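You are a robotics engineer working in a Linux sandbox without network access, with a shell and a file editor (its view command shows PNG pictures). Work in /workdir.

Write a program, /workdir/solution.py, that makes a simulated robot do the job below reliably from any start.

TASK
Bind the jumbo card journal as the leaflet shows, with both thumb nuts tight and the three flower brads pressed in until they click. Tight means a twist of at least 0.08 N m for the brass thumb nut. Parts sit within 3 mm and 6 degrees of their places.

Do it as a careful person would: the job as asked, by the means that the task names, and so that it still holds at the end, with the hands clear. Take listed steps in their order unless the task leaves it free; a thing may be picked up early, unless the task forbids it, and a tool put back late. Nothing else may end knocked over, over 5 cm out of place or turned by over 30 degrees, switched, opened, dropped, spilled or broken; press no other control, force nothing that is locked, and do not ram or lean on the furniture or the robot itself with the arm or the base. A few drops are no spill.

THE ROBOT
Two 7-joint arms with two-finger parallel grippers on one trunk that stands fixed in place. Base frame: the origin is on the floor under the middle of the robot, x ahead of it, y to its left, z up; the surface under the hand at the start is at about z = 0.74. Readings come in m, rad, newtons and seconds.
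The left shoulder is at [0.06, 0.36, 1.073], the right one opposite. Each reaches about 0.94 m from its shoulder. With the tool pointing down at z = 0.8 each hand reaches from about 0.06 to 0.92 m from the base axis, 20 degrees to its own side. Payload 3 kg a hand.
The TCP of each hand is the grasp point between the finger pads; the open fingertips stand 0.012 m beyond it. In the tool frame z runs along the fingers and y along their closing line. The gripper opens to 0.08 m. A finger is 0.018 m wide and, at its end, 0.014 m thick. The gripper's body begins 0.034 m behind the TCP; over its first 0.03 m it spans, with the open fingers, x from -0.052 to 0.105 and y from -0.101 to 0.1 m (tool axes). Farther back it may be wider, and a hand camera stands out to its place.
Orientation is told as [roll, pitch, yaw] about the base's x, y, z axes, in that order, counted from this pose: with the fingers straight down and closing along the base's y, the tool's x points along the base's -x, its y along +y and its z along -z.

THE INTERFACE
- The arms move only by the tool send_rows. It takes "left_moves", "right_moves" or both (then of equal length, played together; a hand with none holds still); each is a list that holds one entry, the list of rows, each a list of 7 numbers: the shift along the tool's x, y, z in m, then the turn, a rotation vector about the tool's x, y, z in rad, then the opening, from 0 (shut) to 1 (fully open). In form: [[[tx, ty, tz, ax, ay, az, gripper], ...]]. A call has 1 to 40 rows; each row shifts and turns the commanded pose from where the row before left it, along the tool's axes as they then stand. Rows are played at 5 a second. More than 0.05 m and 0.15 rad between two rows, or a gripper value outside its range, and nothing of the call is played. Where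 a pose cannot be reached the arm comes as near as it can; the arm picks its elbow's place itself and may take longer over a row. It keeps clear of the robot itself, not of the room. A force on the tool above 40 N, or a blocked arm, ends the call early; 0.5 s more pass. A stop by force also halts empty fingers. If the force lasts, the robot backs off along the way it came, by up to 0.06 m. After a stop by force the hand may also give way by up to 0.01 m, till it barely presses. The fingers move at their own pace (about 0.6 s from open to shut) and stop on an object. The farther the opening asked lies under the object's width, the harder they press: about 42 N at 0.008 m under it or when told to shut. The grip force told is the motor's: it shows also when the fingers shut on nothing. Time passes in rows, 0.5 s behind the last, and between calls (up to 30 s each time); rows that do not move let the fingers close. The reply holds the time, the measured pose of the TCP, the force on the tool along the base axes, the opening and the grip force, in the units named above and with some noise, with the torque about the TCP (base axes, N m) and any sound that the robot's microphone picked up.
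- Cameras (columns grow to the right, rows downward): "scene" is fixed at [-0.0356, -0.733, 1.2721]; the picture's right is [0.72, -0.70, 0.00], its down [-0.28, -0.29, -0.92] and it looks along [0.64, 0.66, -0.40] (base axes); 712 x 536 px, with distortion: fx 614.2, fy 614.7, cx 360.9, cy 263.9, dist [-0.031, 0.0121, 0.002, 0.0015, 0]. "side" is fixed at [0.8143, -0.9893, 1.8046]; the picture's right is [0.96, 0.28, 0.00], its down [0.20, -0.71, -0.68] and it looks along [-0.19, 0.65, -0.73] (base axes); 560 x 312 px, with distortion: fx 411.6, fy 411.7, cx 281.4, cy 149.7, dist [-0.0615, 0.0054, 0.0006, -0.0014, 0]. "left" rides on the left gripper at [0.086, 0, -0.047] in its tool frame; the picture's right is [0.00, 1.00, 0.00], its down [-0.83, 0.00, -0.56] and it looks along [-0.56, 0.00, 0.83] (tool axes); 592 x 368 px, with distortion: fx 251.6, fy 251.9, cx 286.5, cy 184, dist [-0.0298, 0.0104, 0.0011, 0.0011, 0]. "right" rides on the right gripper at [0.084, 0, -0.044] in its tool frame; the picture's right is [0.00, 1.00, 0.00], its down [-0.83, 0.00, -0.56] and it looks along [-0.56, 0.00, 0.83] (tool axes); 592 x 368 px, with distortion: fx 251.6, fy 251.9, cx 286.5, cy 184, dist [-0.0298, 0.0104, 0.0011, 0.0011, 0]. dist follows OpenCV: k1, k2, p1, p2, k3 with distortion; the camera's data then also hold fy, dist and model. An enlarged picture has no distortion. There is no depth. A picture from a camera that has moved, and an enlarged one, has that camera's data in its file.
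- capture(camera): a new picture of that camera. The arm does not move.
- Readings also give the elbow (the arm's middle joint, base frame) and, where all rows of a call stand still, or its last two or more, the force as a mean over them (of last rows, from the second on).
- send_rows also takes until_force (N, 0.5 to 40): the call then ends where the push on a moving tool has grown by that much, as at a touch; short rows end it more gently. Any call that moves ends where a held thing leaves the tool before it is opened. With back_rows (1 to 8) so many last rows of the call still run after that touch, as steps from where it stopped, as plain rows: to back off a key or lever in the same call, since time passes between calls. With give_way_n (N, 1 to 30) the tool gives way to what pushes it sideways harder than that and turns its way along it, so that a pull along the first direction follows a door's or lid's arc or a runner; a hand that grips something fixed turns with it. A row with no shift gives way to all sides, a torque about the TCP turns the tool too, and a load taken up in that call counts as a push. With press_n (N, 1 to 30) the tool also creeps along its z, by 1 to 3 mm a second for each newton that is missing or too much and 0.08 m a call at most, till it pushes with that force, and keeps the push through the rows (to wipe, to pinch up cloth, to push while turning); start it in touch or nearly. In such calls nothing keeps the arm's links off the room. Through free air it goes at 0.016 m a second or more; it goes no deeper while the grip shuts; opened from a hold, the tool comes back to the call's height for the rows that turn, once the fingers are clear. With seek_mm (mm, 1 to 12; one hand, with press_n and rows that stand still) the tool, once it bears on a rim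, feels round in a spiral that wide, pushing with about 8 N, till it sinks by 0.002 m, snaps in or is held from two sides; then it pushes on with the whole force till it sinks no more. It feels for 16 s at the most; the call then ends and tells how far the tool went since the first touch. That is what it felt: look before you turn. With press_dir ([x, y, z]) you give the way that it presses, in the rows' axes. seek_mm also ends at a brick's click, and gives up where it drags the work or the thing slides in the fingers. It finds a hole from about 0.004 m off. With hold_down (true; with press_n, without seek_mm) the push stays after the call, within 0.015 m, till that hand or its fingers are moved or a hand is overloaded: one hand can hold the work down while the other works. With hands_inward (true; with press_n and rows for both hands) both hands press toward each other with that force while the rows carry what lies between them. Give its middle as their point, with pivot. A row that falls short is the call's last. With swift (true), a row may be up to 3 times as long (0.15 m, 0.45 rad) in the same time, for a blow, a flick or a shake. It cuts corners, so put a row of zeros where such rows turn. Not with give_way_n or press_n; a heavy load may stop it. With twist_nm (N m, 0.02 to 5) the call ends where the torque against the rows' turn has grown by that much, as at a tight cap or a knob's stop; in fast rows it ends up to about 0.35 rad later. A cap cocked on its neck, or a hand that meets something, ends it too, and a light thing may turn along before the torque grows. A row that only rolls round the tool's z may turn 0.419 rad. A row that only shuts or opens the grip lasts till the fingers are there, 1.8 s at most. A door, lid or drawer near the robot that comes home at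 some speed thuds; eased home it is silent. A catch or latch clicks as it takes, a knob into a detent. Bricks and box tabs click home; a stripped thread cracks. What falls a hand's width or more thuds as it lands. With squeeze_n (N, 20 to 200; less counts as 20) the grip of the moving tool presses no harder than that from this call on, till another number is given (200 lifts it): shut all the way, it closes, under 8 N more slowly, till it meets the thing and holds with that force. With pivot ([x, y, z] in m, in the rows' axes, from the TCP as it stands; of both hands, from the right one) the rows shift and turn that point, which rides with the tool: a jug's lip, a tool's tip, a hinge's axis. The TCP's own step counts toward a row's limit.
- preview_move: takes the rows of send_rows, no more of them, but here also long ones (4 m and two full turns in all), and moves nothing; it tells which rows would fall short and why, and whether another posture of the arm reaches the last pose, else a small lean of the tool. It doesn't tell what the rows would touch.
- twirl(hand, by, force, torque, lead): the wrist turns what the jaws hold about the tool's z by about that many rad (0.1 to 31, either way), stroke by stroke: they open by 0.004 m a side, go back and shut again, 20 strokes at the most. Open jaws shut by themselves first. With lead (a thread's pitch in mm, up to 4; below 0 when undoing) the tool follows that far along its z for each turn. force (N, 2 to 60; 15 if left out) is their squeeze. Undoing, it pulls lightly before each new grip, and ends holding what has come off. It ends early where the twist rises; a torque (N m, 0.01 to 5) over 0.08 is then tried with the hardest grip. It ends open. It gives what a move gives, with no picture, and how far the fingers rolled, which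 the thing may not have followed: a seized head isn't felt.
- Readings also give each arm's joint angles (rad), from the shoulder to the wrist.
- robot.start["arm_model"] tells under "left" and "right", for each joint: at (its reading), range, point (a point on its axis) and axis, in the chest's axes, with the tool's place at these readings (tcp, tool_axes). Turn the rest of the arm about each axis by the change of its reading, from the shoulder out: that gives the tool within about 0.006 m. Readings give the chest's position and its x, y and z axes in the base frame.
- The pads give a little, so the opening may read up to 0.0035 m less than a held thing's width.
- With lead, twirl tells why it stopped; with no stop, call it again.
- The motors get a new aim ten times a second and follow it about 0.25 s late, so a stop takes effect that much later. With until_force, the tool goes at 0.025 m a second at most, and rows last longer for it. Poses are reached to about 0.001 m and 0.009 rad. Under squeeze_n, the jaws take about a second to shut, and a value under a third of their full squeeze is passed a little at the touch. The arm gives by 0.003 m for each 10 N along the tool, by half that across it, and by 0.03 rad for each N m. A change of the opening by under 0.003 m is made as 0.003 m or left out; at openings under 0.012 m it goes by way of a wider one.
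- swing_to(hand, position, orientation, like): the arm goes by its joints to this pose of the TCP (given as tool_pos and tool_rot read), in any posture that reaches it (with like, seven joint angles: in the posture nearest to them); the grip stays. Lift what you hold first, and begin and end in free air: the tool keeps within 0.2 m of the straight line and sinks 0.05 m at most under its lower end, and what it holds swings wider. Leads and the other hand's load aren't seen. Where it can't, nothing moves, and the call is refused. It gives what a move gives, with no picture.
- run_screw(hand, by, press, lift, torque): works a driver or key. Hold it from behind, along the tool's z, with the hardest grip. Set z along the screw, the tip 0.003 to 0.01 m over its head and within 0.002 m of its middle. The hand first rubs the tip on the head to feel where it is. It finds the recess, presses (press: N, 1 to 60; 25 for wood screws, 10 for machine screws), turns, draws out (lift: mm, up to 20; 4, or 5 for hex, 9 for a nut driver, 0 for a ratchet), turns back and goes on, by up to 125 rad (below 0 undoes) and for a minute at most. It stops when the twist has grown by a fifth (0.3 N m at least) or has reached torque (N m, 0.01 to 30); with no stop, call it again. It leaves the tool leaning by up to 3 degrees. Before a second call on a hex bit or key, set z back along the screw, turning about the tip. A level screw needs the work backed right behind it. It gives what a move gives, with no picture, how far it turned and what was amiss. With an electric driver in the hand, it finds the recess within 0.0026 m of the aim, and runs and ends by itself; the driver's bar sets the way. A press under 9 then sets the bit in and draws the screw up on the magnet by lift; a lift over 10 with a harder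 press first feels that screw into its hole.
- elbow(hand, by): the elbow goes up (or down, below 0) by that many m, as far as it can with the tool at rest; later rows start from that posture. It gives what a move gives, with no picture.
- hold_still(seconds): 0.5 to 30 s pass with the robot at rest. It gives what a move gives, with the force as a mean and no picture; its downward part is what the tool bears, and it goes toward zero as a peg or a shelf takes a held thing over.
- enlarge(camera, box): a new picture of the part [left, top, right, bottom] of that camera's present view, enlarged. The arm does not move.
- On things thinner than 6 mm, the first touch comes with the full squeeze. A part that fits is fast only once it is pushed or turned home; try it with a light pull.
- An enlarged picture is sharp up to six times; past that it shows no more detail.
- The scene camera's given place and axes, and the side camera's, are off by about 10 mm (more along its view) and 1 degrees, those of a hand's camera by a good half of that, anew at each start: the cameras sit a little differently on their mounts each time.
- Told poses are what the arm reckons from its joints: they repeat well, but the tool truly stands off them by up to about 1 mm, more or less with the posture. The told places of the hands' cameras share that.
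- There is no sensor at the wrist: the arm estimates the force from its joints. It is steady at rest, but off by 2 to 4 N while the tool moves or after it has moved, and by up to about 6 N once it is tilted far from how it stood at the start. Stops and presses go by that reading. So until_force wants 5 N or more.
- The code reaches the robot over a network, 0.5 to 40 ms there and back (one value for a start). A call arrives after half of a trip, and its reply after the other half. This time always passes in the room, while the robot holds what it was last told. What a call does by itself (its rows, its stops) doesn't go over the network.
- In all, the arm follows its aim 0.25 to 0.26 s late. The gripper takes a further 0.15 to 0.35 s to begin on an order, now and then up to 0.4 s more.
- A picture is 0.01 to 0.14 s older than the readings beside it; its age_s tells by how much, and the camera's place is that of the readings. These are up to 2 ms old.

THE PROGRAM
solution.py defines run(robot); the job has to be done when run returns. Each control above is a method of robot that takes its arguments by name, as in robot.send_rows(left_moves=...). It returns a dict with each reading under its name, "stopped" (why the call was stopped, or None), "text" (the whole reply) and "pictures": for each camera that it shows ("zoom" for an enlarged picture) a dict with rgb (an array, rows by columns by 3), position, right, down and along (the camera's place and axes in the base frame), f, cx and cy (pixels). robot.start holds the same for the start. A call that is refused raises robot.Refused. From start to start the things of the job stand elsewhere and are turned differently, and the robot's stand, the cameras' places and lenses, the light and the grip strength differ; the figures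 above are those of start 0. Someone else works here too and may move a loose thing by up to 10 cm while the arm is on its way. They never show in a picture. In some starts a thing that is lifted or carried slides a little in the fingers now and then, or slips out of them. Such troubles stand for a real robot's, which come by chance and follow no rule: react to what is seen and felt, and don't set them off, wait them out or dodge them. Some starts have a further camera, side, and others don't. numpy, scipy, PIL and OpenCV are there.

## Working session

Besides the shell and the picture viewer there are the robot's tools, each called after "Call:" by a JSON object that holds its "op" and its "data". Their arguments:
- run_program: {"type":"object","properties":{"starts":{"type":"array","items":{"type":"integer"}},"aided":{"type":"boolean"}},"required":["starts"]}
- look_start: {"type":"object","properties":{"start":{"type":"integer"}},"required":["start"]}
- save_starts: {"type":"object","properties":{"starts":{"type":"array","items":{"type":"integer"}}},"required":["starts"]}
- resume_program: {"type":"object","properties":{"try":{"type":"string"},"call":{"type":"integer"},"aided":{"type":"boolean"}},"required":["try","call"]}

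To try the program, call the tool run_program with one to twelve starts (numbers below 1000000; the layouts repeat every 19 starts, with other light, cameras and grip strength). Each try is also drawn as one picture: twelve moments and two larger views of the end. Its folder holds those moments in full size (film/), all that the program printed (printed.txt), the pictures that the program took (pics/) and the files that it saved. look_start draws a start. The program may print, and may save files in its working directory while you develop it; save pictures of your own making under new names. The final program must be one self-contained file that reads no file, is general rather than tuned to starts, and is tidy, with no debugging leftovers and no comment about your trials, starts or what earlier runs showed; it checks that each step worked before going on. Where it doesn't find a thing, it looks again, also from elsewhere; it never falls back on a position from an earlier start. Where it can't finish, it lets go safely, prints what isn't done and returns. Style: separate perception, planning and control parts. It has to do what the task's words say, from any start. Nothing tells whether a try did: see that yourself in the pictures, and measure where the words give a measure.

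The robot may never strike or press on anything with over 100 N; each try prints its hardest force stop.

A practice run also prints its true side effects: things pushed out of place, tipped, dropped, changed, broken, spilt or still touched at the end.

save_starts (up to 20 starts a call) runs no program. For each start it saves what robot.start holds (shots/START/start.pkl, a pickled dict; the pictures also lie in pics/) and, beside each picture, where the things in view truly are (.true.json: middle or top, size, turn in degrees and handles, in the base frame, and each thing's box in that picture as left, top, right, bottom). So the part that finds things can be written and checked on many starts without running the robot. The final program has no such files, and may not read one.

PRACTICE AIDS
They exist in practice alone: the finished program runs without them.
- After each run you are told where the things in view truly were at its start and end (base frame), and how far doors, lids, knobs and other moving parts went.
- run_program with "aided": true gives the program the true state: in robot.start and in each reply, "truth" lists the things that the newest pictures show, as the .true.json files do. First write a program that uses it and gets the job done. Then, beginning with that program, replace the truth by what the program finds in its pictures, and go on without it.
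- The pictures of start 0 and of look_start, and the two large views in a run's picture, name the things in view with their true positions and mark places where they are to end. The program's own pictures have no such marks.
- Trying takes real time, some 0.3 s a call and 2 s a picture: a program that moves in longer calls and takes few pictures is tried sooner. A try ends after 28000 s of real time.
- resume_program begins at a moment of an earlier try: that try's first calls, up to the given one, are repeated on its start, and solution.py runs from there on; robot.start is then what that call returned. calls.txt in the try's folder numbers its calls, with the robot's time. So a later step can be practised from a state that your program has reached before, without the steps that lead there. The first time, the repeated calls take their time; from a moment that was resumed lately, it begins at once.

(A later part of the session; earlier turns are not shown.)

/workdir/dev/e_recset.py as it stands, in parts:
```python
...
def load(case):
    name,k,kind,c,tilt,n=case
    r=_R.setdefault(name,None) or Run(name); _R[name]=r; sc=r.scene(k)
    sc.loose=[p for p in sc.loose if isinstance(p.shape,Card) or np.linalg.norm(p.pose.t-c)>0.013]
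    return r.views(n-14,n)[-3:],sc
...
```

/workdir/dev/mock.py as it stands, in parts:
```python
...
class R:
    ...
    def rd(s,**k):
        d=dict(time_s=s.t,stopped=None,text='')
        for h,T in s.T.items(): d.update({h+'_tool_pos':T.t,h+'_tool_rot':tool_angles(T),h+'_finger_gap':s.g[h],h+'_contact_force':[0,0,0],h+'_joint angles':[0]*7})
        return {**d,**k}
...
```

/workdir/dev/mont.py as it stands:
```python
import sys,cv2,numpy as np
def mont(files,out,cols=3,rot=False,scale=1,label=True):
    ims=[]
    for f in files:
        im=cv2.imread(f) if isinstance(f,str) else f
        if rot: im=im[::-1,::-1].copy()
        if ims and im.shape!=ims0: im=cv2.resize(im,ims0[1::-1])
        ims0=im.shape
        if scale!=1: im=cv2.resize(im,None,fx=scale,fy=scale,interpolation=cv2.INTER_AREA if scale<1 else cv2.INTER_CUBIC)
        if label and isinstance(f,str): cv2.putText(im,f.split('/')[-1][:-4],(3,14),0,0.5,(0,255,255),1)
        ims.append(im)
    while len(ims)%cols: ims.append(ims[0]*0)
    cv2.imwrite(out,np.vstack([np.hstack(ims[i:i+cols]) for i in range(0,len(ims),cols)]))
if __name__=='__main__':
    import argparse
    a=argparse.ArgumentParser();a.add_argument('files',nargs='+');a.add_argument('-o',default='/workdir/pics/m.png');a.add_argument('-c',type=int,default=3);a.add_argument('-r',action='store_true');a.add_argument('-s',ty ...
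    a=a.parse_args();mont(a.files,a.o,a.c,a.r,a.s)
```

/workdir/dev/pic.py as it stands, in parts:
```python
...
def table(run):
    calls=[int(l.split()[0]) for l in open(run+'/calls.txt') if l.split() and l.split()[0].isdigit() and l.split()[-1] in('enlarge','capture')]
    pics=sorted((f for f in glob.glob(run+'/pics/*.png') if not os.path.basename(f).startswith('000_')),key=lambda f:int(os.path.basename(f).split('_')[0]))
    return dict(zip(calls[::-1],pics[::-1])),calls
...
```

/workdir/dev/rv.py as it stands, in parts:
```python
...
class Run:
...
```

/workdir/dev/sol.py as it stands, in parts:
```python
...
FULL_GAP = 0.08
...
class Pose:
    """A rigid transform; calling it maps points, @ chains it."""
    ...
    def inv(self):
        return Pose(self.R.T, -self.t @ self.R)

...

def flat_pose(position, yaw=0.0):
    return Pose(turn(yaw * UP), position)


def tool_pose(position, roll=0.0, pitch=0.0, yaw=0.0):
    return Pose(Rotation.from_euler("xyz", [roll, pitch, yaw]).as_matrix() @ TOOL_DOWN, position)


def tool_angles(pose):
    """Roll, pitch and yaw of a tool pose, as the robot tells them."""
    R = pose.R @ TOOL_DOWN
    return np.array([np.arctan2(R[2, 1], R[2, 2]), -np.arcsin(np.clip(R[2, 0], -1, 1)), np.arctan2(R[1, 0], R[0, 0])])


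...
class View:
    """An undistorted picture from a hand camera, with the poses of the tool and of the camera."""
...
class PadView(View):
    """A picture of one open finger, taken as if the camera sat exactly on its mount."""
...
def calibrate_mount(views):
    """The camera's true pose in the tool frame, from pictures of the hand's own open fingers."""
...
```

```bash
cd /workdir && cat src/44_lookout.py src/50_job.py src/34_steps.py
```

```text
# ----------------------------------------------------------------------------
# Control: looking for things
# ----------------------------------------------------------------------------

SURVEY_Z = 1.11
# Rounds of camera stations: x, distance from the middle, pitch.
SURVEYS = (((0.5, 0.22, 0.45), (0.65, 0.22, 0.0)),
           ((0.56, 0.34, 0.45), (0.7, 0.3, 0.1)),
           ((0.45, 0.15, 0.45), (0.68, 0.15, 0.1)))


class Lookout:
    """Moves the hand cameras about to keep the scene up to date."""

    def __init__(self, arms, scene):
        self.arms, self.scene = arms, scene
        self.likenesses = {}

    def survey(self, stations):
        for hand in self.arms.hands.values():
            self.arms.park(hand)
        groups = []
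        for (x, y, pitch), hand in product(stations, self.arms.hands.values()):
            tool = tool_pose((x, hand.side * y, SURVEY_Z), pitch=pitch) @ Pose(t=-CAMERA_PLACE)
            hand.opening = FULL_GAP
            self.arms.travel(hand, drawn_into_reach(hand.side, tool))
            groups.append(hand.look_all_over())
        return Plan(groups)

    def views_round(self, point, radius, distance=0.16):
        """Three views of a point from different sides, taken by the hand that is better placed."""
        ready = self.arms.nearest(point)
        hand = self.arms.take(ready.side if ready.side * point[1] > -0.05 else -ready.side)
        hand.opening = FULL_GAP
        views = []
        for tool in plan_viewpoints(hand.side, hand.mount, point, self.scene.solids(), 3, distance):
            with suppress(Mishap):
                self.arms.travel(hand, tool)
                views.append(hand.look(point, radius))
        return views

    def inspect_spot(self, point):
        """Look closely at a point and add the small part that lies there to the scene."""
        views = self.views_round(point, 0.026)
        part = recognise(views, point, self.scene.solids_near(point)) if len(views) > 1 else None
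        if part is None or self.scene.knows_part_at(part.pose.t):
            return None
        self.scene.loose.append(part)
        return part

    def fit_card(self, part):
        views = self.views_round(part.pose.t, 0.075, 0.2)
        guesses = self.likenesses[part.kind].guesses(views) if part.kind in self.likenesses else ()
        fit = fit_lying_card(views, part, self.scene.solids_near(part.pose.t, part), guesses)
        if fit.support > GOOD_SUPPORT and part.kind not in self.likenesses:
            self.likenesses[part.kind] = Likeness(views, Part(part.kind, fit.pose))
        return fit

    def inspect_card(self, part):
        """Look closely at a card that is not in the scene, and add it if it lies about where its pose says."""
        fit = self.fit_card(part)
        if fit.support > FAIR_SUPPORT and np.linalg.norm(fit.pose.t - part.pose.t) > 0.03:
            fit = self.fit_card(Part(part.kind, fit.pose))
        if fit.support < FAIR_SUPPORT or self.scene.knows_card_at(fit.pose):
            return None
        self.scene.loose.append(Part(part.kind, fit.pose))
        return self.scene.loose[-1]

    def inspect(self, part):
        """Look anew at a part where it was last known to be."""
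        if part in self.scene.loose:
            self.scene.loose.remove(part)
        return self.inspect_card(part) if isinstance(part.shape, Card) else self.inspect_spot(part.pose.t)

    def update_cards(self, plan):
        scene = self.scene
        scene.loose = [part for part in scene.loose if isinstance(part.shape, Round)]
        for kind in CARD_HUES:
            if scene.missing()[kind]:
                fit = plan.find_card(kind, [LEAFLET.moved(scene.board), BACK_COVER.sheet.moved(scene.jig)])
                if fit.support < 0.8 and kind in self.likenesses:
                    fit = fit_lying_card(plan.views, Part(kind, fit.pose), (), self.likenesses[kind].guesses(plan.views))
                if fit.support > FAIR_SUPPORT:
                    scene.loose.append(Part(kind, fit.pose))

    def likely_spots(self, plan, near):
        """The spots that may be unknown small parts: the clear ones first, in an order that keeps the way short."""
        def doubt(spot):
            point, rounded = spot
            distance = np.linalg.norm((point - near)[:2]) if near is not None else 0.0
            return max(0.75 - rounded, 0) + 0.2 * self.scene.on_a_card(point) + 0.5 * distance - 0.001 * point[1]

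        leaflet = LEAFLET.moved(self.scene.board)
        spots = [spot for spot in plan.find_spots(self.scene.solids())
                 if in_sight([leaflet], OVERHEAD, spot[0] - 0.03 * UP)]
        return [point for point, _ in sorted(spots, key=doubt)]

    def locate_board(self, plan):
        """Find the board in the plan, then more exactly by a close look at the nearer post."""
        scene, step = self.scene, STEPS[1]
        scene.set_board(plan.find_board())
        post = scene.seat(step).t
        hand = self.arms.take(1 if post[1] > 0 else -1)
        for yaw in bearing(hand.side, post) + np.array([0, 0.8, -0.8]):
            with suppress(Mishap):
                seat = self.measure_seat(hand, step, tool_pose(post, yaw=yaw))
                scene.set_board(scene.board.shifted((seat.t - post) * (1, 1, 0)))
                return
        raise Unfinished("the binding posts are not to be seen")

    def search(self, content, near=None, small_parts=True):
        """Survey the table, from new stations each time, and look at what may be small parts until content() holds."""
        scene = self.scene
        for stations in SURVEYS:
            plan = self.survey(stations)
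            if scene.board is None:
                self.locate_board(plan)
            self.update_cards(plan)
            in_vain = 0
            for point in self.likely_spots(plan, near) if small_parts else ():
                if in_vain < 8 and not content():
                    in_vain += not scene.knows_part_at(point) and not self.inspect_spot(point)
            if content():
                return

    def find_another(self, kind, near=None):
        """Search for a part of that kind which the scene does not hold yet."""
        def newcomer():
            return next((part for part in self.scene.loose if part.kind == kind and part not in known), None)

        known, is_card = list(self.scene.loose), kind in CARD_HUES
        self.search(newcomer, near, not is_card)
        found = newcomer()
        return self.inspect(found) if found and is_card else found

    def find_again(self, part):
        """The part as it lies now, after it was set down, dropped or not found in its place."""
        found = self.inspect(part)
        if found and found.kind == part.kind:
            return found
        return self.find_another(part.kind, part.pose.t) if self.scene.missing()[part.kind] else None

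    def measure_seat(self, hand, step, place):
        """Where the step's part is to sit, as seen by the hand that will put it there."""
        points = self.scene.jig(step.points)
        hand.opening = FULL_GAP
        views = []
        for tool in sorted(plan_sightings(hand.side, place), key=lambda tool: np.linalg.norm(tool.t - hand.pose.t)):
            self.arms.travel(hand, tool)
            views.append([hand.look(point - 0.005 * UP, 0.018) for point in points])
        fits = []
        for point, seen in zip(points, zip(*views)):
            blockers = self.scene.solids_round_tip(point) if step.landmark is POST else ()
            fits.append(fit_landmark(seen, step.landmark, point, blockers))
        if min(fit.support for fit in fits) < FAIR_SUPPORT:
            raise Mishap("its place is not to be seen")
        return aligned_seat(step, self.scene.jig, np.array([fit.pose.t for fit in fits]))

    def sees_seated(self, part, step):
        """Whether a part is seen in the step's place, by a look from the nearest hand or, in doubt, from all round."""
        scene = self.scene
        seat = part.pose if scene.is_seated(step, part.pose) else scene.seat(step)
        radius = 0.08 if isinstance(part.shape, Card) else 0.02

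        def shown_by(views):
            fit = fit_on_seat(views, part.shape, seat, scene.solids_near(seat.t, part))
            if fit.support < FAIR_SUPPORT or fit.pose.t[2] < seat.t[2] - 3 * MM or not scene.is_seated(step, fit.pose):
                return False
            part.pose = fit.pose
            scene.loose = [other for other in scene.loose if other is not part] + [part]
            return True

        return shown_by([self.arms.nearest(seat.t).look(seat.t, radius)]) or shown_by(self.views_round(seat.t, radius))

    def follow(self, part, step):
        """The part as it lies now, after it was handled for that step."""
        if np.linalg.norm((part.pose.t - self.scene.seat(step).t)[:2]) < 0.015 and self.sees_seated(part, step):
            return part
        return self.find_again(part)


# ----------------------------------------------------------------------------
# The job
# ----------------------------------------------------------------------------

ATTEMPTS = 14


class Job:
    """Works through the leaflet's steps, going on only when a step is seen or felt to be done."""

    def __init__(self, robot):
        self.scene = Scene()
        self.arms = Arms(robot, self.scene)
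        self.lookout = Lookout(self.arms, self.scene)
        self.to_do = list(STEPS)

    def carry_out(self, step, transfer):
        """Carry out one transfer; after a mishap the part is left lying and the hand is clear of it."""
        handling = Handling(self.arms, self.scene, transfer)
        try:
            if transfer.final:
                seat = self.lookout.measure_seat(handling.hand, step, transfer.place)
                handling.pick()
                handling.insert(step, seat)
            else:
                handling.pick()
                handling.look_at_hold()
                handling.set_down()
        except Exception as trouble:
            print(f"{transfer.part.kind}: {trouble}.")
            handling.abandon()
            raise

    def fasten(self, step, part, clicks):
        """Tighten a nut, or press a brad unless it has clicked since that count of clicks."""
        if part.shape is NUT and not NutTurning(self.arms, part, self.scene.seat(step)).tighten():
            raise Unfinished("a nut does not come tight")
        if part.shape is BRAD and self.arms.clicks == clicks:
            press_brad(self.arms, part)
            if self.arms.clicks == clicks:
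                raise Mishap("it does not click")

    def put_aside(self, part, is_in_the_way):
        """Move a part to a free spot for as long as it is in the way."""
        history = []
        while part and len(history) < 4 and is_in_the_way(part):
            transfer = self.scene.removal(part, history)
            if transfer is None:
                return
            history.append(transfer)
            with suppress(Mishap):
                self.carry_out(None, transfer)
            part = self.lookout.find_again(part)

    def plan(self, step, history, part):
        """The next transfer for a step; if there is none, the table is searched and a hindering neighbour is moved."""
        scene = self.scene
        transfer = scene.choose(step, history, part) or scene.choose(step, history, self.lookout.find_another(step.kind))
        neighbour = None if transfer else scene.hindrance(step)
        if neighbour:
            place = neighbour.pose.t
            self.put_aside(neighbour, lambda moved: np.linalg.norm(moved.pose.t - place) < 0.02)
            transfer = scene.choose(step, history, None)
        return transfer

    def clear_behind_jig(self):
        for part in list(self.scene.loose):
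            with suppress(Mishap):
                self.put_aside(part, self.scene.will_be_shut_in)

    def do_step(self, step):
        scene, clicks = self.scene, self.arms.clicks
        history, trouble = [], "it does not get to its place"
        part = next((part for part in scene.loose if part.kind == step.kind and step.kind in CARD_HUES), None)
        for _ in range(ATTEMPTS):
            try:
                part = part and self.lookout.follow(part, step)
                if part and scene.is_seated(step, part.pose):
                    self.fasten(step, part, clicks)
                    scene.count_as_fitted(step, part)
                    return
                transfer = self.plan(step, history, part)
                if transfer is None:
                    raise Unfinished(f"{step.kind}: it is not found where a hand can take it")
                part = transfer.part
                history.append(transfer)
                self.carry_out(step, transfer)
            except Mishap as mishap:
                trouble = str(mishap)
        raise Unfinished(f"{step.kind}: {trouble}")

    def square_up(self):
        """Straighten the front cover if fastening has pushed it aside."""
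        cover = next(part for part in self.scene.fitted if part.shape is COVER)
        for _ in range(2):
            with suppress(Mishap):
                fit = self.lookout.fit_card(cover)
                seen = flat_pose(fit.pose.t, fit.pose.yaw).at_height(cover.pose.t[2])
                if fit.support < FAIR_SUPPORT or not 1.5 * MM < displacement(seen, cover.pose, BRAD_HOLES) < 8 * MM:
                    return
                straighten_cover(self.arms, seen, cover.pose)

    def bind(self):
        for hand in self.arms.hands.values():
            self.arms.calibrate(hand)
        self.lookout.search(lambda: not self.scene.missing())
        self.clear_behind_jig()
        while self.to_do:
            self.do_step(self.to_do[0])
            self.to_do.pop(0)
        self.square_up()

    def withdraw(self):
        for hand in self.arms.hands.values():
            with suppress(Mishap):
                self.arms.park(hand)


def run(robot):
    job = Job(robot)
    try:
        job.bind()
        print("The journal is bound: both nuts are tight and the three brads have clicked.")
    except Exception as trouble:
        undone = ", ".join(step.kind for step in job.to_do) or "squaring up the cover"
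        print(f"Stopped ({trouble}). Not done: {undone}.")
    job.withdraw()
# ----------------------------------------------------------------------------
# Planning: the leaflet's steps and what is known of the table
# ----------------------------------------------------------------------------

DEEPEST_BEAD_CARRY = 30 * MM
NUT_DROP = 4 * MM
BRAD_STANDOFF = 2 * MM

# A step's seat, where its part rests until it is fastened, and its landmarks are given in the frame of the back cover.
Step = namedtuple("Step", "kind seat landmark points")


def leaflet_steps():
    tips, level, steps = POSTS + POST_HEIGHT * UP, 0.0, []
    for bead, card in LAYERS:
        steps += [Step(bead, post + (level + BEAD.foot) * UP, POST, tip[None]) for post, tip in zip(POSTS, tips)]
        level += BEAD_HEIGHT + SHAPES[card].foot
        steps.append(Step(card, level * UP, POST, tips))
    steps += [Step("nut", tip + (NUT.foot - NUT_DROP) * UP, POST, tip[None]) for tip in tips]
    holes = BRAD_HOLES + level * UP
    return steps + [Step("brad", hole + (BRAD.half_height + BRAD_STANDOFF) * UP, HOLE, hole[None]) for hole in holes]


STEPS = leaflet_steps()
KIT = Counter(step.kind for step in STEPS)

# Heights over a part's seat: where its foot meets the post or hole, between which it may catch, where it is let go.
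Descent = namedtuple("Descent", "entry catch clear release")


def plan_descent(step):
    shape = SHAPES[step.kind]
    entry = step.points[0, 2] + shape.foot - step.seat[2]
    if shape in (NUT, BRAD):
        return Descent(entry, entry, entry - 3 * MM, entry - 3 * MM if shape is BRAD else 0.0)
    release = max(entry - shape.foot - DEEPEST_BEAD_CARRY, 0.0) if shape is BEAD else 0.0
    return Descent(entry, entry - SHOULDER_DEPTH + MM, max(entry - SHOULDER_DEPTH - 3 * MM, 0.0), release)


def aligned_seat(step, jig, measured):
    """The step's seat in the base frame, given where its landmarks were measured."""
    expected = jig(step.points)
    seat = (jig @ Pose(t=step.seat)).shifted(measured.mean(0) - expected.mean(0))
    if len(measured) == 1:
        return seat
    yaws = [np.arctan2(*(points[0] - points[1])[1::-1]) for points in (measured, expected)]
    return seat.turned(wrap(yaws[0] - yaws[1]) * UP, measured.mean(0))


def wiggle(tool, top, bottom, radii, turns):
    """Poses that circle down over the tool pose and end in line with it again."""
    shares = np.linspace(0, 1, 5 * turns)
    angles, radius = 2 * np.pi * turns * shares, np.interp(shares, (0, 1), radii)
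    shifts = np.column_stack([radius * np.cos(angles), radius * np.sin(angles), top + (bottom - top) * shares])
    return [tool.shifted(shift) for shift in shifts] + [tool.raised(bottom)]


def straight_down(tool, top, bottom, step):
    return [tool.raised(rise) for rise in np.linspace(top, bottom, int(np.ceil((top - bottom) / step)) + 1)[1:]]


class Scene:
    """Where the board and the parts are known to be."""

    def __init__(self):
        self.board = self.jig = None
        self.fixtures, self.loose, self.fitted = [], [], []

    def set_board(self, board):
        self.board, self.jig = board, board.raised(BACK_COVER.foot)
        self.fixtures = [solid.moved(board) for solid in FIXTURES]
        self.fixtures += [solid.moved(self.jig) for solid in BACK_COVER.solids]

    def seat(self, step):
        return self.jig @ Pose(t=step.seat)

    def goal(self, step):
        """The pose in which the step's part is let go."""
        return self.seat(step).raised(plan_descent(step).release)

    def is_seated(self, step, pose):
        """Whether a part in this pose is down on the step's post or in its hole."""
        shape, offset = SHAPES[step.kind], self.seat(step).inv() @ right_way_up(Part(step.kind, pose))
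        points = POSTS if isinstance(shape, Card) else np.zeros((1, 3))
        return (displacement(offset.at_height(0), Pose(), points) < 6 * MM and -7 * MM < offset.t[2] < 2.5 * MM
                and angle_between(offset.axis, UP) < (20 if shape is BRAD else 6) * DEG)

    def count_as_fitted(self, step, part):
        self.loose = [other for other in self.loose if other is not part]
        self.fitted.append(Part(step.kind, self.seat(step)))

    def solids(self, *but):
        return self.fixtures + [solid for part in self.loose + self.fitted if part not in but for solid in part.solids]

    def solids_near(self, point, *but):
        return [solid for solid in self.solids(*but) if solid.distance(point) < 0.08]

    def solids_round_tip(self, tip):
        """What may hide a post's end, which the post itself does not."""
        return [solid for solid in self.solids_near(tip) if solid.distance(tip) > 3 * MM]

    def missing(self):
        return KIT - Counter(part.kind for part in self.loose + self.fitted)

    def knows_part_at(self, point):
        return any(np.linalg.norm(part.pose.t - point) < 0.011
                   for part in self.loose + self.fitted if isinstance(part.shape, Round))

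    def knows_card_at(self, pose):
        return any(displacement(part.pose, pose, POSTS) < 5 * MM
                   for part in self.loose + self.fitted if isinstance(part.shape, Card))

    def on_a_card(self, point):
        sheets = [part.solids[0] for part in self.loose + self.fitted if isinstance(part.shape, Card)]
        return not in_sight(sheets + [BACK_COVER.sheet.moved(self.jig)], OVERHEAD, point - 0.1 * UP)

    def fallen(self, part):
        """The part's pose after a straight fall onto what is known to be under it."""
        drops = np.arange(0, 0.4, 2 * MM)
        points = part.pose(part.shape.points) - drops[:, None, None] * UP
        return part.pose.raised(-drops[np.argmax(clearance(self.solids(part), points, 2 * MM) < MM)])

    def choose(self, step, history, first_choice):
        """The best transfer for a step; a part that was handled already goes before the others."""
        goal = self.goal(step)
        parts = sorted((part for part in self.loose if part.kind == step.kind),
                       key=lambda part: (part is not first_choice, np.linalg.norm(part.pose.t - goal.t)))
        best = None
        for part in parts:
            bound = best.cost - 0.5 if best else np.inf
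            best = plan_transfer(part, goal, self.solids(part), self.board.R[:, 0], history, bound) or best
            if best and part is first_choice:
                break
        return best

    def removal(self, part, history=()):
        """The best transfer of a part to a free spot."""
        return plan_transfer(part, None, self.solids(part), self.board.R[:, 0], history)

    def will_be_shut_in(self, part):
        """Whether a small part lies behind the jig where it is hard to take once the journal stands in front of it."""
        ahead, aside, _ = self.jig.inv()(part.pose.t)
        if isinstance(part.shape, Card) or ahead < 0.03 or abs(aside) > 0.22:
            return False
        journal = [solid for step in STEPS for solid in Part(step.kind, self.seat(step)).solids]
        return not plan_transfer(part, None, self.solids(part) + journal, self.board.R[:, 0], bound=2 * REGRASP_COST)

    def hindrance(self, step):
        """A loose part without which a part for the step could be taken."""
        for part, other in product(self.loose, repeat=2):
            if part.kind == step.kind and other is not part and other.solids[0].distance(part.pose.t) < 0.04 \
                    and plan_transfer(part, self.goal(step), self.solids(part, other), self.board.R[:, 0]):
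                return other
        return None
```

```bash
cd /workdir && cat dev/pic.py dev/py dev/build.sh; cat > dev/e_told.py <<'EOF'
from rv import *
import json
for name in ('019_start190','019_start197','019_start200'):
    r=Run(name); out={}
    for n in sorted(r.V)[:400]:
        if n not in r.T: continue
        f,c,R,t,mR,mt,gap=r.V[n]
        if np.linalg.norm(t)<1e-6: continue
        j=json.load(open(r.T[n].replace('.png','.json')))
        cam=Pose(np.array([j['right'],j['down'],j['along']]).T,j['position'])
        m=Pose(R,t).inv()@cam
        out.setdefault(tuple(np.round(mt,4)),[]).append(np.r_[m.t,m.R.ravel()])
    for k,v in out.items(): print(name,k,len(v),np.round(np.median(v,0),5))
EOF
dev/py dev/e_told.py
```

```text
"""usage: pic.py RUNDIR call [call ...] [-c cols] [-s scale]: montage of the pictures taken at those calls -> pics/m.png"""
import sys,glob,argparse,cv2,os
sys.path.insert(0,'/workdir/dev'); from mont import mont
def table(run):
    calls=[int(l.split()[0]) for l in open(run+'/calls.txt') if l.split() and l.split()[0].isdigit() and l.split()[-1] in('enlarge','capture')]
    pics=sorted((f for f in glob.glob(run+'/pics/*.png') if not os.path.basename(f).startswith('000_')),key=lambda f:int(os.path.basename(f).split('_')[0]))
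    return dict(zip(calls[::-1],pics[::-1])),calls
if __name__=='__main__':
    a=argparse.ArgumentParser();a.add_argument('run');a.add_argument('calls',nargs='+');a.add_argument('-c',type=int,default=3);a.add_argument('-s',type=float,default=0.75);a.add_argument('-b',type=int,default=0)
    a=a.parse_args(); run=glob.glob('/workdir/runs/'+a.run)[0]; T,calls=table(run); ims=[]; want=[]
    for c in a.calls:
        if '-' in c: lo,hi=map(int,c.split('-')); want+=[k for k in calls if lo+a.b<=k<=hi+a.b]
        else: want.append(int(c)+a.b)
    for c in want:
        im=cv2.resize(cv2.imread(T[c])[::-1,::-1],(592,368)); im=cv2.resize(im,None,fx=a.s,fy=a.s,interpolation=cv2.INTER_AREA); cv2.putText(im,str(c-a.b),(3,14),0,0.5,(0,255,255),1); ims.append(im)
    mont(ims,'/workdir/pics/m.png',a.c)
#!/bin/bash
cd /workdir; OMP_NUM_THREADS=1 PYTHONPATH=/workdir/dev:$PYTHONPATH exec python3 "$@"
#!/bin/bash
cd /workdir; cat src/*.py > dev/sol.py; cat src/*.py "$@" > solution.py; python3 -c "import ast;ast.parse(open('solution.py').read())"
019_start190 (np.float64(0.0867), np.float64(0.0007), np.float64(-0.0431)) 90 [ 8.56100e-02  7.10000e-04 -4.69700e-02  2.00000e-04 -8.26590e-01
 -5.62780e-01  1.00001e+00  3.10000e-04 -2.60000e-04  4.50000e-04
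 -5.62750e-01  8.26600e-01]
019_start190 (np.float64(0.0902), np.float64(0.0029), np.float64(-0.0384)) 127 [ 8.5850e-02  1.0900e-03 -4.7360e-02  1.2000e-04 -8.2718e-01 -5.6192e-01
  1.0000e+00  1.8000e-04 -1.7000e-04  2.0000e-04 -5.6192e-01  8.2718e-01]
019_start197 (np.float64(0.0858), np.float64(-0.0025), np.float64(-0.0303)) 67 [ 8.5410e-02 -4.4000e-04 -4.6950e-02 -1.1800e-03 -8.2644e-01 -5.6304e-01
  1.0000e+00 -7.2000e-04 -1.2800e-03  5.2000e-04 -5.6303e-01  8.2647e-01]
019_start197 (np.float64(0.0872), np.float64(-0.0001), np.float64(-0.042)) 164 [ 8.48900e-02 -2.90000e-04 -4.73500e-02 -1.45000e-03 -8.26860e-01
 -5.62360e-01  1.00001e+00 -7.30000e-04 -1.45000e-03  8.90000e-04
 -5.62330e-01  8.26920e-01]
019_start200 (np.float64(0.0907), np.float64(0.0036), np.float64(-0.0512)) 121 [ 8.55600e-02  4.50000e-04 -4.70700e-02  1.90000e-04 -8.27300e-01
 -5.61770e-01  1.00001e+00  2.80000e-04 -1.00000e-04  1.90000e-04
 -5.61770e-01  8.27310e-01]
019_start200 (np.float64(0.0888), np.float64(0.0039), np.float64(-0.0549)) 103 [ 8.56600e-02  7.70000e-04 -4.73300e-02 -9.00000e-05 -8.27160e-01
 -5.61980e-01  1.00001e+00 -3.10000e-04  6.00000e-04 -7.00000e-04
 -5.61960e-01  8.27140e-01]
```

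Call:
{"op": "save_starts", "data": {"starts": [212,208,216,210]}}

```text
shots/212: start.pkl, pics/000_scene.true.json, pics/000_right.true.json, pics/000_left.true.json, pics/000_side.true.json
shots/208: start.pkl, pics/000_scene.true.json, pics/000_right.true.json, pics/000_left.true.json, pics/000_side.true.json
shots/216: start.pkl, pics/000_scene.true.json, pics/000_right.true.json, pics/000_left.true.json, pics/000_side.true.json
shots/210: start.pkl, pics/000_scene.true.json, pics/000_right.true.json, pics/000_left.true.json, pics/000_side.true.json
```

```bash
cd /workdir && head -45 runs/020_start212/calls.txt | tr '\n' ';'; cat > dev/cr.py <<'EOF'
"""views of a clean-build run, rebuilt from its pictures (needs save_starts for that start)"""
from rv import *
import json
class Clean:
    def __init__(s,name):
        s.d=glob.glob('/workdir/runs/'+name)[0]; s.T,s.calls=table(s.d)
        st=pickle.load(open('/workdir/shots/%s/start.pkl'%s.d.split('start')[-1],'rb')); s.st=st
        s.told={}
        for n in('left','right'):
            p=st['pictures'][n]; cam=Pose(np.array([p['right'],p['down'],p['along']]).T,p['position'])
            s.told[n]=tool_pose(st[n+'_tool_pos'],*st[n+'_tool_rot']).inv()@cam
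        s.mount={}
    def pic(s,n):
        j=json.load(open(s.T[n].replace('.png','.json'))); j['rgb']=cv2.imread(s.T[n])[...,::-1]; return j
    def cal(s,hand,ns):
        fit=calibrate_mount([PadView(s.pic(n),(-1,1)[i%2]) for i,n in enumerate(ns)]); s.mount[hand]=fit.pose; return fit
    def tool(s,n,hand):
        p=s.pic(n); R=np.array([p['right'],p['down'],p['along']]).T; u,_,vt=np.linalg.svd(R)
        return Pose(u@vt,p['position'])@s.told[hand].inv()
    def view(s,n,hand,gap=FULL_GAP):
        v=View(s.pic(n),s.tool(n,hand),s.mount[hand],gap); v.n=n; return v
EOF
cat src/15_kit.py
```

```text
1 0.0 s capture;2 0.1 s capture;3 0.1 s enlarge;4 0.1 s enlarge;5 0.2 s enlarge;6 0.2 s enlarge;7 3.3 s send_rows;8 4.1 s send_rows;9 4.8 s send_rows;10 4.8 s enlarge;11 4.8 s enlarge;12 4.9 s enlarge;13 4.9 s enlarge;14 5.0 s enlarge;15 5.0 s enlarge;16 5.1 s enlarge;17 5.1 s enlarge;18 6.9 s send_rows;19 7.6 s send_rows;20 7.6 s enlarge;21 7.6 s enlarge;22 7.7 s enlarge;23 7.7 s enlarge;24 10.3 s send_rows;25 11.0 s send_rows;26 11.0 s enlarge;27 11.0 s enlarge;28 11.1 s enlarge;29 11.1 s enlarge;30 11.1 s enlarge;31 11.2 s enlarge;32 13.5 s send_rows;33 14.2 s send_rows;34 15.0 s send_rows;35 15.0 s enlarge;36 15.0 s enlarge;37 15.0 s enlarge;38 15.1 s enlarge;39 15.1 s enlarge;40 15.1 s enlarge;41 17.0 s send_rows;42 17.8 s send_rows;43 18.5 s send_rows;44 18.5 s enlarge;45 18.5 s enlarge;# ----------------------------------------------------------------------------
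# Models of the hand and of the kit (sizes in millimetres)
# ----------------------------------------------------------------------------

def finger_solids(gap):
    segments = (((-9, 0, -6), (9, 14.5, 12)), ((-10, 8, -14), (10, 21, -6)), ((-10.5, 11, -36), (10.5, 27, -14)))
    return [box(*(np.array(segment) + (0, gap / MM / 2, 0)) * (1, side, 1)) for segment in segments for side in (-1, 1)]


@lru_cache(maxsize=None)
def finger_points(gap):
    """Points on the fingers, close together round the tips."""
    rim = np.vstack([np.linspace(a, b, int(np.linalg.norm((b - a)[::2]) / (2.5 * MM)) + 1, endpoint=False)
                     for a, b in zip(PAD_OUTLINE[1:14], PAD_OUTLINE[2:15])]) * (1, 0, 1)
    tips = [(rim + (0, gap / 2 + depth * MM, 0)) * (1, side, 1) for depth in (0, 5, 10, 14.5) for side in (-1, 1)]
    return np.vstack(tips + [solid.surface(8 * MM) for solid in finger_solids(gap)[2:]])


PALM_POINTS = np.vstack([box(low, high).surface(spacing * MM) for low, high, spacing in (
    ((-20, -100, -34), (20, 100, -34), 8), ((-31, -102, -110), (31, 102, -50), 30), ((-52, -16, -80), (-30, 16, -46), 12),
    ((40, -30, -49), (96, 30, -49), 10), ((100, -30, -90), (112, 30, -70), 15), ((-50, -50, -250), (50, 50, -130), 50))])


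class Round:
    """A turned part. Its z points up once it is fitted; its origin is the middle of the first drum, the one to grip."""

    def __init__(self, drums, rings, brass):
        self.solids = [drum(*sizes) for sizes in drums]
        self.rings = np.vstack([circle_edge((0, 0, z * MM), radius * MM, int(12 + 3 * radius)) for radius, z in rings])
        self.reversible = len(drums) == 1
        self.handle = self.solids[0]
        self.radius, _, self.half_height = self.handle.half
        self.foot = -min(low for _, low, _ in drums) * MM
        self.points = np.vstack([solid.surface(4 * MM) for solid in self.solids])
        self.skin = self.handle.surface(2.6 * MM)
        self.brass = np.full(len(self.skin), brass)

    def jaw_lines(self, pose, along):
        """Lines (direction, middle, width) along which the jaws can close; along is a level direction to include."""
        level = unit(np.cross(UP if abs(pose.axis[2]) < np.cos(4 * DEG) else along, pose.axis))
        return [(turn(pose.axis * spin) @ level, pose.t, 2 * self.radius) for spin in np.arange(0, 360, 15) * DEG]

    def silhouette(self, eye):
        return [flank_edge(solid, eye, int(1.6 * solid.half[2] / MM)) for solid in self.solids]

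    def outline(self, eye):
        outline = np.vstack([self.rings] + self.silhouette(eye))
        return outline[in_sight(self.solids, eye, outline[:, :3])]


class Brad(Round):
    """A brass head with a rounded upper edge and a flower on top, on a pin."""

    def __init__(self):
        super().__init__([(7.95, -3, 3), (1.46, -9, -3)], [(7.95, -3), (6.77, 4.2)], True)
        self.brass = (self.skin[:, 2] < self.half_height) | (np.hypot(*self.skin.T[:2]) > 7 * MM)

    def silhouette(self, eye):
        edge = circle_edge((0, 0, self.half_height), 6.75 * MM, 36)
        outward, sight = unit(edge[:, :3] * (1, 1, 0)), eye - edge[:, :3]
        slope = np.arctan(-(outward * sight).sum(1) / sight[:, 2])
        edge[:, :3] += 1.2 * MM * (np.cos(slope)[:, None] * outward + np.sin(slope)[:, None] * UP)
        return super().silhouette(eye) + [edge[slope > 0]]


class Card:
    """A page or a cover. Its origin is the middle of its upper face, its y points to the spine."""

    reversible = False

    def __init__(self, length, width, thickness, block, panel, holes, posts=()):
        x, y = length / 2, width / 2
        self.foot = thickness * MM
        self.sheet = box((-x, -y, -thickness), (x, y, 0))
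        self.handle = box((block[0], block[2], 0), (block[1], block[3], 8.4))
        self.posts = [drum(2.45, 0, POST_HEIGHT / MM - 1.8, *post[:2] / MM) for post in posts]
        self.solids = [self.sheet, self.handle] + self.posts
        self.marks = np.vstack([rectangle_edge(-x, x, -y, y, 0, 16), rectangle_edge(*panel, 0, 14),
                                rectangle_edge(*block, 8.4, 7)]
                               + [circle_edge(centre, radius * MM, 16) for centre, radius in holes])
        self.points = np.vstack([self.sheet.surface(10 * MM), self.handle.surface(10 * MM)])

    def jaw_lines(self, pose, _along):
        """Lines across the block; jaws that close off its middle slide the card along."""
        offsets = MM * np.array([(0, 0), (0, -10), (0, 10), (-16, 0), (16, 0)])
        return [(sign * pose.R[:, k], pose(self.handle.pose.t) + pose.R[:, [k, 1 - k]] @ offset, 2 * self.handle.half[k])
                for k, sign, offset in product((0, 1), (-1, 1), offsets)]

    def outline(self, eye):
        outline = np.vstack([self.marks] + [flank_edge(post, eye, 12) for post in self.posts])
        return outline[in_sight(self.solids[1:], eye, outline[:, :3])]


class Post:
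    """The threaded end of a binding post. Its origin is the middle of its tip."""

    solids = [drum(2.49, -11, -1.8), drum(2.38, -35, -12)]

    def outline(self, eye):
        outline = np.vstack([circle_edge((0, 0, 0), 1.5 * MM, 14), circle_edge((0, 0, -1.8 * MM), 2.49 * MM, 20)]
                            + [flank_edge(solid, eye, 12) for solid in self.solids])
        return outline[(outline[:, 2] != -1.8 * MM) | (outline[:, :2] @ eye[:2] < 0)]


class Hole:
    """The rim of a hole for a brad."""

    @staticmethod
    def outline(_eye):
        return circle_edge((0, 0, 0), 2.1 * MM, 28)


POST_HEIGHT = 63.4 * MM
BEAD_HEIGHT = 9 * MM
THREAD_LENGTH = 8 * MM
SHOULDER_DEPTH = 12 * MM
THREAD_PITCH = 0.8 * MM
POSTS = MM * np.array([(36, 42.5, 0), (-36, 42.5, 0)])
BRAD_HOLES = MM * np.array([(-41, 13.9, 0), (-41, -11.1, 0), (-41, -36.1, 0)])

BEAD = Round([(7.47, -4.47, 4.47)], [(7.47, 4.47), (7.47, -4.47), (3.05, 4.47), (3.05, -4.47)], False)
NUT = Round([(10.2, -3.7, 3.7), (6.43, -6.85, -3.7), (9.0, 3.7, 5.3)],
            [(10.2, 3.7), (10.2, -3.7), (9.0, 5.3), (6.43, -6.85), (2.8, -6.85)], True)
BRAD, POST, HOLE = Brad(), Post(), Hole()
PAGE = Card(124, 104, 1.5, (-15, 15, -20, 10), (-48.15, 44.25, -39.7, 28.05), [(post, 3.35) for post in POSTS])
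COVER = Card(130, 108, 2.4, (-15, 15, -28, 12), (-26.6, 56, -46.2, 25),
             [(post, 3.1) for post in POSTS] + [(hole, 2.1) for hole in BRAD_HOLES])
BACK_COVER = Card(130, 108, 2.4, (-15, 15, -20, 10), (-26.6, 56, -46.2, 25), [], POSTS)

# The work board has its origin in the middle of its upper face, under the jig.
BOARD_Z = TABLE_Z + 0.01
BOARD = box((-150, -370, -10), (150, 370, 0))
TABLE = box((-405, -600, -60), (390, 600, -10))
HOLDER = box((-127, -358, 0), (-103, -237, 10))
COVER_REST = box((7, -204, 0), (137, -96, 8))
LEAFLET = box((0, -211, -5), (150, 211, 330)).moved(Pose(turn((0, 31 * DEG, 0)), (0.173, 0, -0.006)))
BRACKETS = [box(np.multiply(low, (sx, sy, 1)), (73.5 * sx, 62.5 * sy, 5))
            for low in ((41.5, 54.5, 0), (65.5, 30.5, 0)) for sx in (-1, 1) for sy in (-1, 1)]
FIXTURES = [TABLE, BOARD, HOLDER, COVER_REST, LEAFLET] + BRACKETS

SHAPES = {"brown bead": BEAD, "white bead": BEAD, "nut": NUT, "brad": BRAD, "front cover": COVER,
          "green page": PAGE, "pink page": PAGE, "yellow page": PAGE, "blue page": PAGE}
LAYERS = (("brown bead", "green page"), ("white bead", "pink page"), ("brown bead", "yellow page"),
          ("white bead", "blue page"), ("brown bead", "front cover"))
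# Hues as log(red / green) and log(blue / green), against the grey of the table.
CARD_HUES = {"green page": (-0.22, -0.45), "pink page": (0.36, 0.11), "yellow page": (0.17, -0.78),
             "blue page": (-0.22, 0.29), "front cover": (-0.6, 0.06)}


@dataclass(eq=False)
class Part:
    kind: str
    pose: Pose

    @property
    def shape(self):
        return SHAPES[self.kind]

    @property
    def solids(self):
        return [solid.moved(self.pose) for solid in self.shape.solids]
```

```bash
cd /workdir; sed -n '820,882p' runs/020_start212/calls.txt | grep -v send_rows | tr '\n' ';'; cat > dev/e_212.py <<'EOF'
from cr import *
np.set_printoptions(precision=4,suppress=True,linewidth=150)
r=Clean('020_start212')
print(r.cal('left',[5,6,12,13])[1:],r.mount['left'].t); print(r.cal('right',[16,17,22,23])[1:],r.mount['right'].t)
for n in [c for c in r.calls if c>=820]:
    print(n,r.tool(n,'left').t, np.round(tool_angles(r.tool(n,'left')),2))
EOF
dev/py dev/e_212.py; python3 -c "
import json;d=json.load(open('shots/212/pics/000_scene.true.json'))
for t in (d if isinstance(d,list) else d.get('things',d)): print(t)" | cut -c1-200 | head -30
```

```text
821 900.9 s enlarge;824 902.9 s enlarge;828 909.4 s enlarge;835 919.0 s enlarge;837 920.4 s enlarge;842 928.0 s enlarge;846 935.0 s enlarge;855 970.6 s enlarge;862 992.2 s enlarge;867 1000.7 s enlarge;869 1016.7 s twirl;871 1018.0 s enlarge;874 1022.1 s enlarge;877 1024.1 s enlarge;880 1026.2 s enlarge;(np.float32(0.9965278), 288) [ 0.0842  0.0009 -0.0533]
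(np.float32(0.9965278), 288) [ 0.0965 -0.0018 -0.0516]
821 [ 0.7773 -0.0213  0.8556] [ 0.   -0.    0.52]
824 [0.7361 0.0558 0.8556] [ 0.   -0.    0.52]
828 [ 0.8191 -0.356   0.7945] [-0.01 -0.    1.83]
835 [0.75   0.0114 0.8498] [ 0.   -0.    0.52]
837 [0.7492 0.0124 0.8355] [-0.02  0.01  0.52]
842 [0.7498 0.0123 0.8502] [-0.02  0.    0.52]
846 [0.7494 0.0143 0.8574] [-0.   0.  -2.8]
855 [0.7496 0.0139 0.8269] [ 0.01  0.   -2.8 ]
862 [0.7496 0.0142 0.8241] [ 0.  -0.  -2.8]
867 [0.75   0.0146 0.8231] [ 0.   0.  -2.8]
871 [0.7509 0.013  0.8225] [-0.    0.    1.82]
874 [ 0.7262 -0.0113  0.8555] [0.   0.01 0.52]
877 [0.6782 0.012  0.8554] [0.   0.01 0.52]
880 [0.6818 0.0658 0.8555] [0.   0.01 0.52]
883 [ 0.6711 -0.3903  0.7947] [-0.    0.    0.53]
889 [0.6782 0.0119 0.85  ] [0.   0.01 0.53]
891 [0.678  0.0123 0.8364] [-0.01  0.01  0.53]
896 [0.6781 0.0126 0.8499] [-0.01  0.01  0.53]
900 [0.6783 0.0137 0.8577] [ 0.    0.   -2.75]
909 [0.6784 0.0142 0.8276] [ 0.    0.   -2.76]
918 [0.6787 0.014  0.8278] [ 0.    0.   -2.76]
927 [0.6785 0.0142 0.8276] [ 0.    0.   -2.76]
937 [0.6788 0.014  0.829 ] [0.   0.   2.54]
942 [0.6772 0.0144 0.8292] [ 0.    0.01 -2.83]
951 [0.6781 0.0135 0.8276] [ 0.   -0.   -2.75]
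960 [0.6783 0.0138 0.8292] [ 0.    0.   -2.76]
968 [0.6784 0.0135 0.8292] [ 0.    0.   -2.75]
978 [0.679  0.0126 0.8332] [0.   0.   2.33]
986 [0.6786 0.0145 0.8287] [ 0.    0.01 -2.76]
995 [0.6786 0.0141 0.8288] [ 0.    0.01 -2.76]
1004 [0.6784 0.0143 0.829 ] [ 0.   -0.   -2.76]
1014 [0.6792 0.0134 0.8296] [-0.    0.    2.29]
{'name': 'brown spacer bead', 'centre': [0.681, 0.1, 0.754], 'size': [0.015, 0.015, 0.009], 'yaw': 103.0, 'tilt': 0, 'foot_top_z': [0.75, 0.759], 'box': [422, 277, 429, 283]}
{'name': 'brown spacer bead', 'centre': [0.527, -0.1, 0.744], 'size': [0.015, 0.015, 0.009], 'yaw': -166.0, 'tilt': 0, 'foot_top_z': [0.74, 0.749], 'box': [379, 321, 388, 328]}
{'name': 'green fern page', 'centre': [0.558, 0.155, 0.754], 'size': [0.104, 0.124, 0.01], 'yaw': 15.0, 'tilt': 8, 'foot_top_z': [0.74, 0.769], 'box': [332, 267, 399, 293]}
{'name': 'white spacer bead', 'centre': [0.805, -0.093, 0.754], 'size': [0.015, 0.015, 0.009], 'yaw': 94.0, 'tilt': 0, 'foot_top_z': [0.75, 0.759], 'box': [520, 300, 529, 307]}
{'name': 'white spacer bead', 'centre': [0.395, -0.337, 0.744], 'size': [0.015, 0.015, 0.009], 'yaw': 141.0, 'tilt': 0, 'foot_top_z': [0.74, 0.749], 'box': [331, 397, 343, 409]}
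{'name': 'pink aster page', 'centre': [0.873, 0.321, 0.754], 'size': [0.104, 0.124, 0.01], 'yaw': -146.0, 'tilt': 7, 'foot_top_z': [0.74, 0.769], 'box': [433, 246, 493, 261]}
{'name': 'brown spacer bead', 'centre': [0.702, -0.334, 0.754], 'size': [0.015, 0.015, 0.009], 'yaw': 176.0, 'tilt': 0, 'foot_top_z': [0.75, 0.759], 'box': [546, 361, 558, 372]}
{'name': 'brown spacer bead', 'centre': [0.493, -0.012, 0.744], 'size': [0.015, 0.015, 0.009], 'yaw': -180.0, 'tilt': 0, 'foot_top_z': [0.74, 0.749], 'box': [349, 306, 357, 313]}
{'name': 'yellow daisy page', 'centre': [0.609, 0.327, 0.755], 'size': [0.104, 0.124, 0.01], 'yaw': 26.0, 'tilt': 0, 'foot_top_z': [0.75, 0.761], 'box': [335, 251, 398, 267]}
{'name': 'white spacer bead', 'centre': [0.881, -0.083, 0.744], 'size': [0.015, 0.015, 0.009], 'yaw': -154.0, 'tilt': 180, 'foot_top_z': [0.74, 0.749], 'box': [553, 300, 561, 306]}
{'name': 'white spacer bead', 'centre': [0.627, -0.184, 0.754], 'size': [0.015, 0.015, 0.009], 'yaw': 85.0, 'tilt': 0, 'foot_top_z': [0.75, 0.759], 'box': [453, 327, 462, 336]}
{'name': 'blue finch page', 'centre': [0.787, 0.115, 0.755], 'size': [0.104, 0.124, 0.01], 'yaw': -90.0, 'tilt': 0, 'foot_top_z': [0.75, 0.76], 'box': [433, 268, 504, 286]}
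{'name': 'brown spacer bead', 'centre': [0.451, -0.352, 0.744], 'size': [0.015, 0.015, 0.009], 'yaw': -21.0, 'tilt': 0, 'foot_top_z': [0.74, 0.749], 'box': [378, 397, 389, 409]}
{'name': 'brown spacer bead', 'centre': [0.424, -0.073, 0.744], 'size': [0.015, 0.015, 0.009], 'yaw': -2.0, 'tilt': 0, 'foot_top_z': [0.74, 0.749], 'box': [318, 321, 327, 329]}
{'name': 'front cover', 'centre': [0.787, -0.18, 0.764], 'size': [0.108, 0.13, 0.011], 'yaw': -90.0, 'tilt': 0, 'foot_top_z': [0.758, 0.769], 'box': [493, 304, 597, 335]}
{'name': 'brass thumb nut', 'centre': [0.819, -0.357, 0.757], 'size': [0.021, 0.021, 0.013], 'yaw': -21.0, 'tilt': 0, 'foot_top_z': [0.75, 0.763], 'box': [626, 356, 643, 368]}
```

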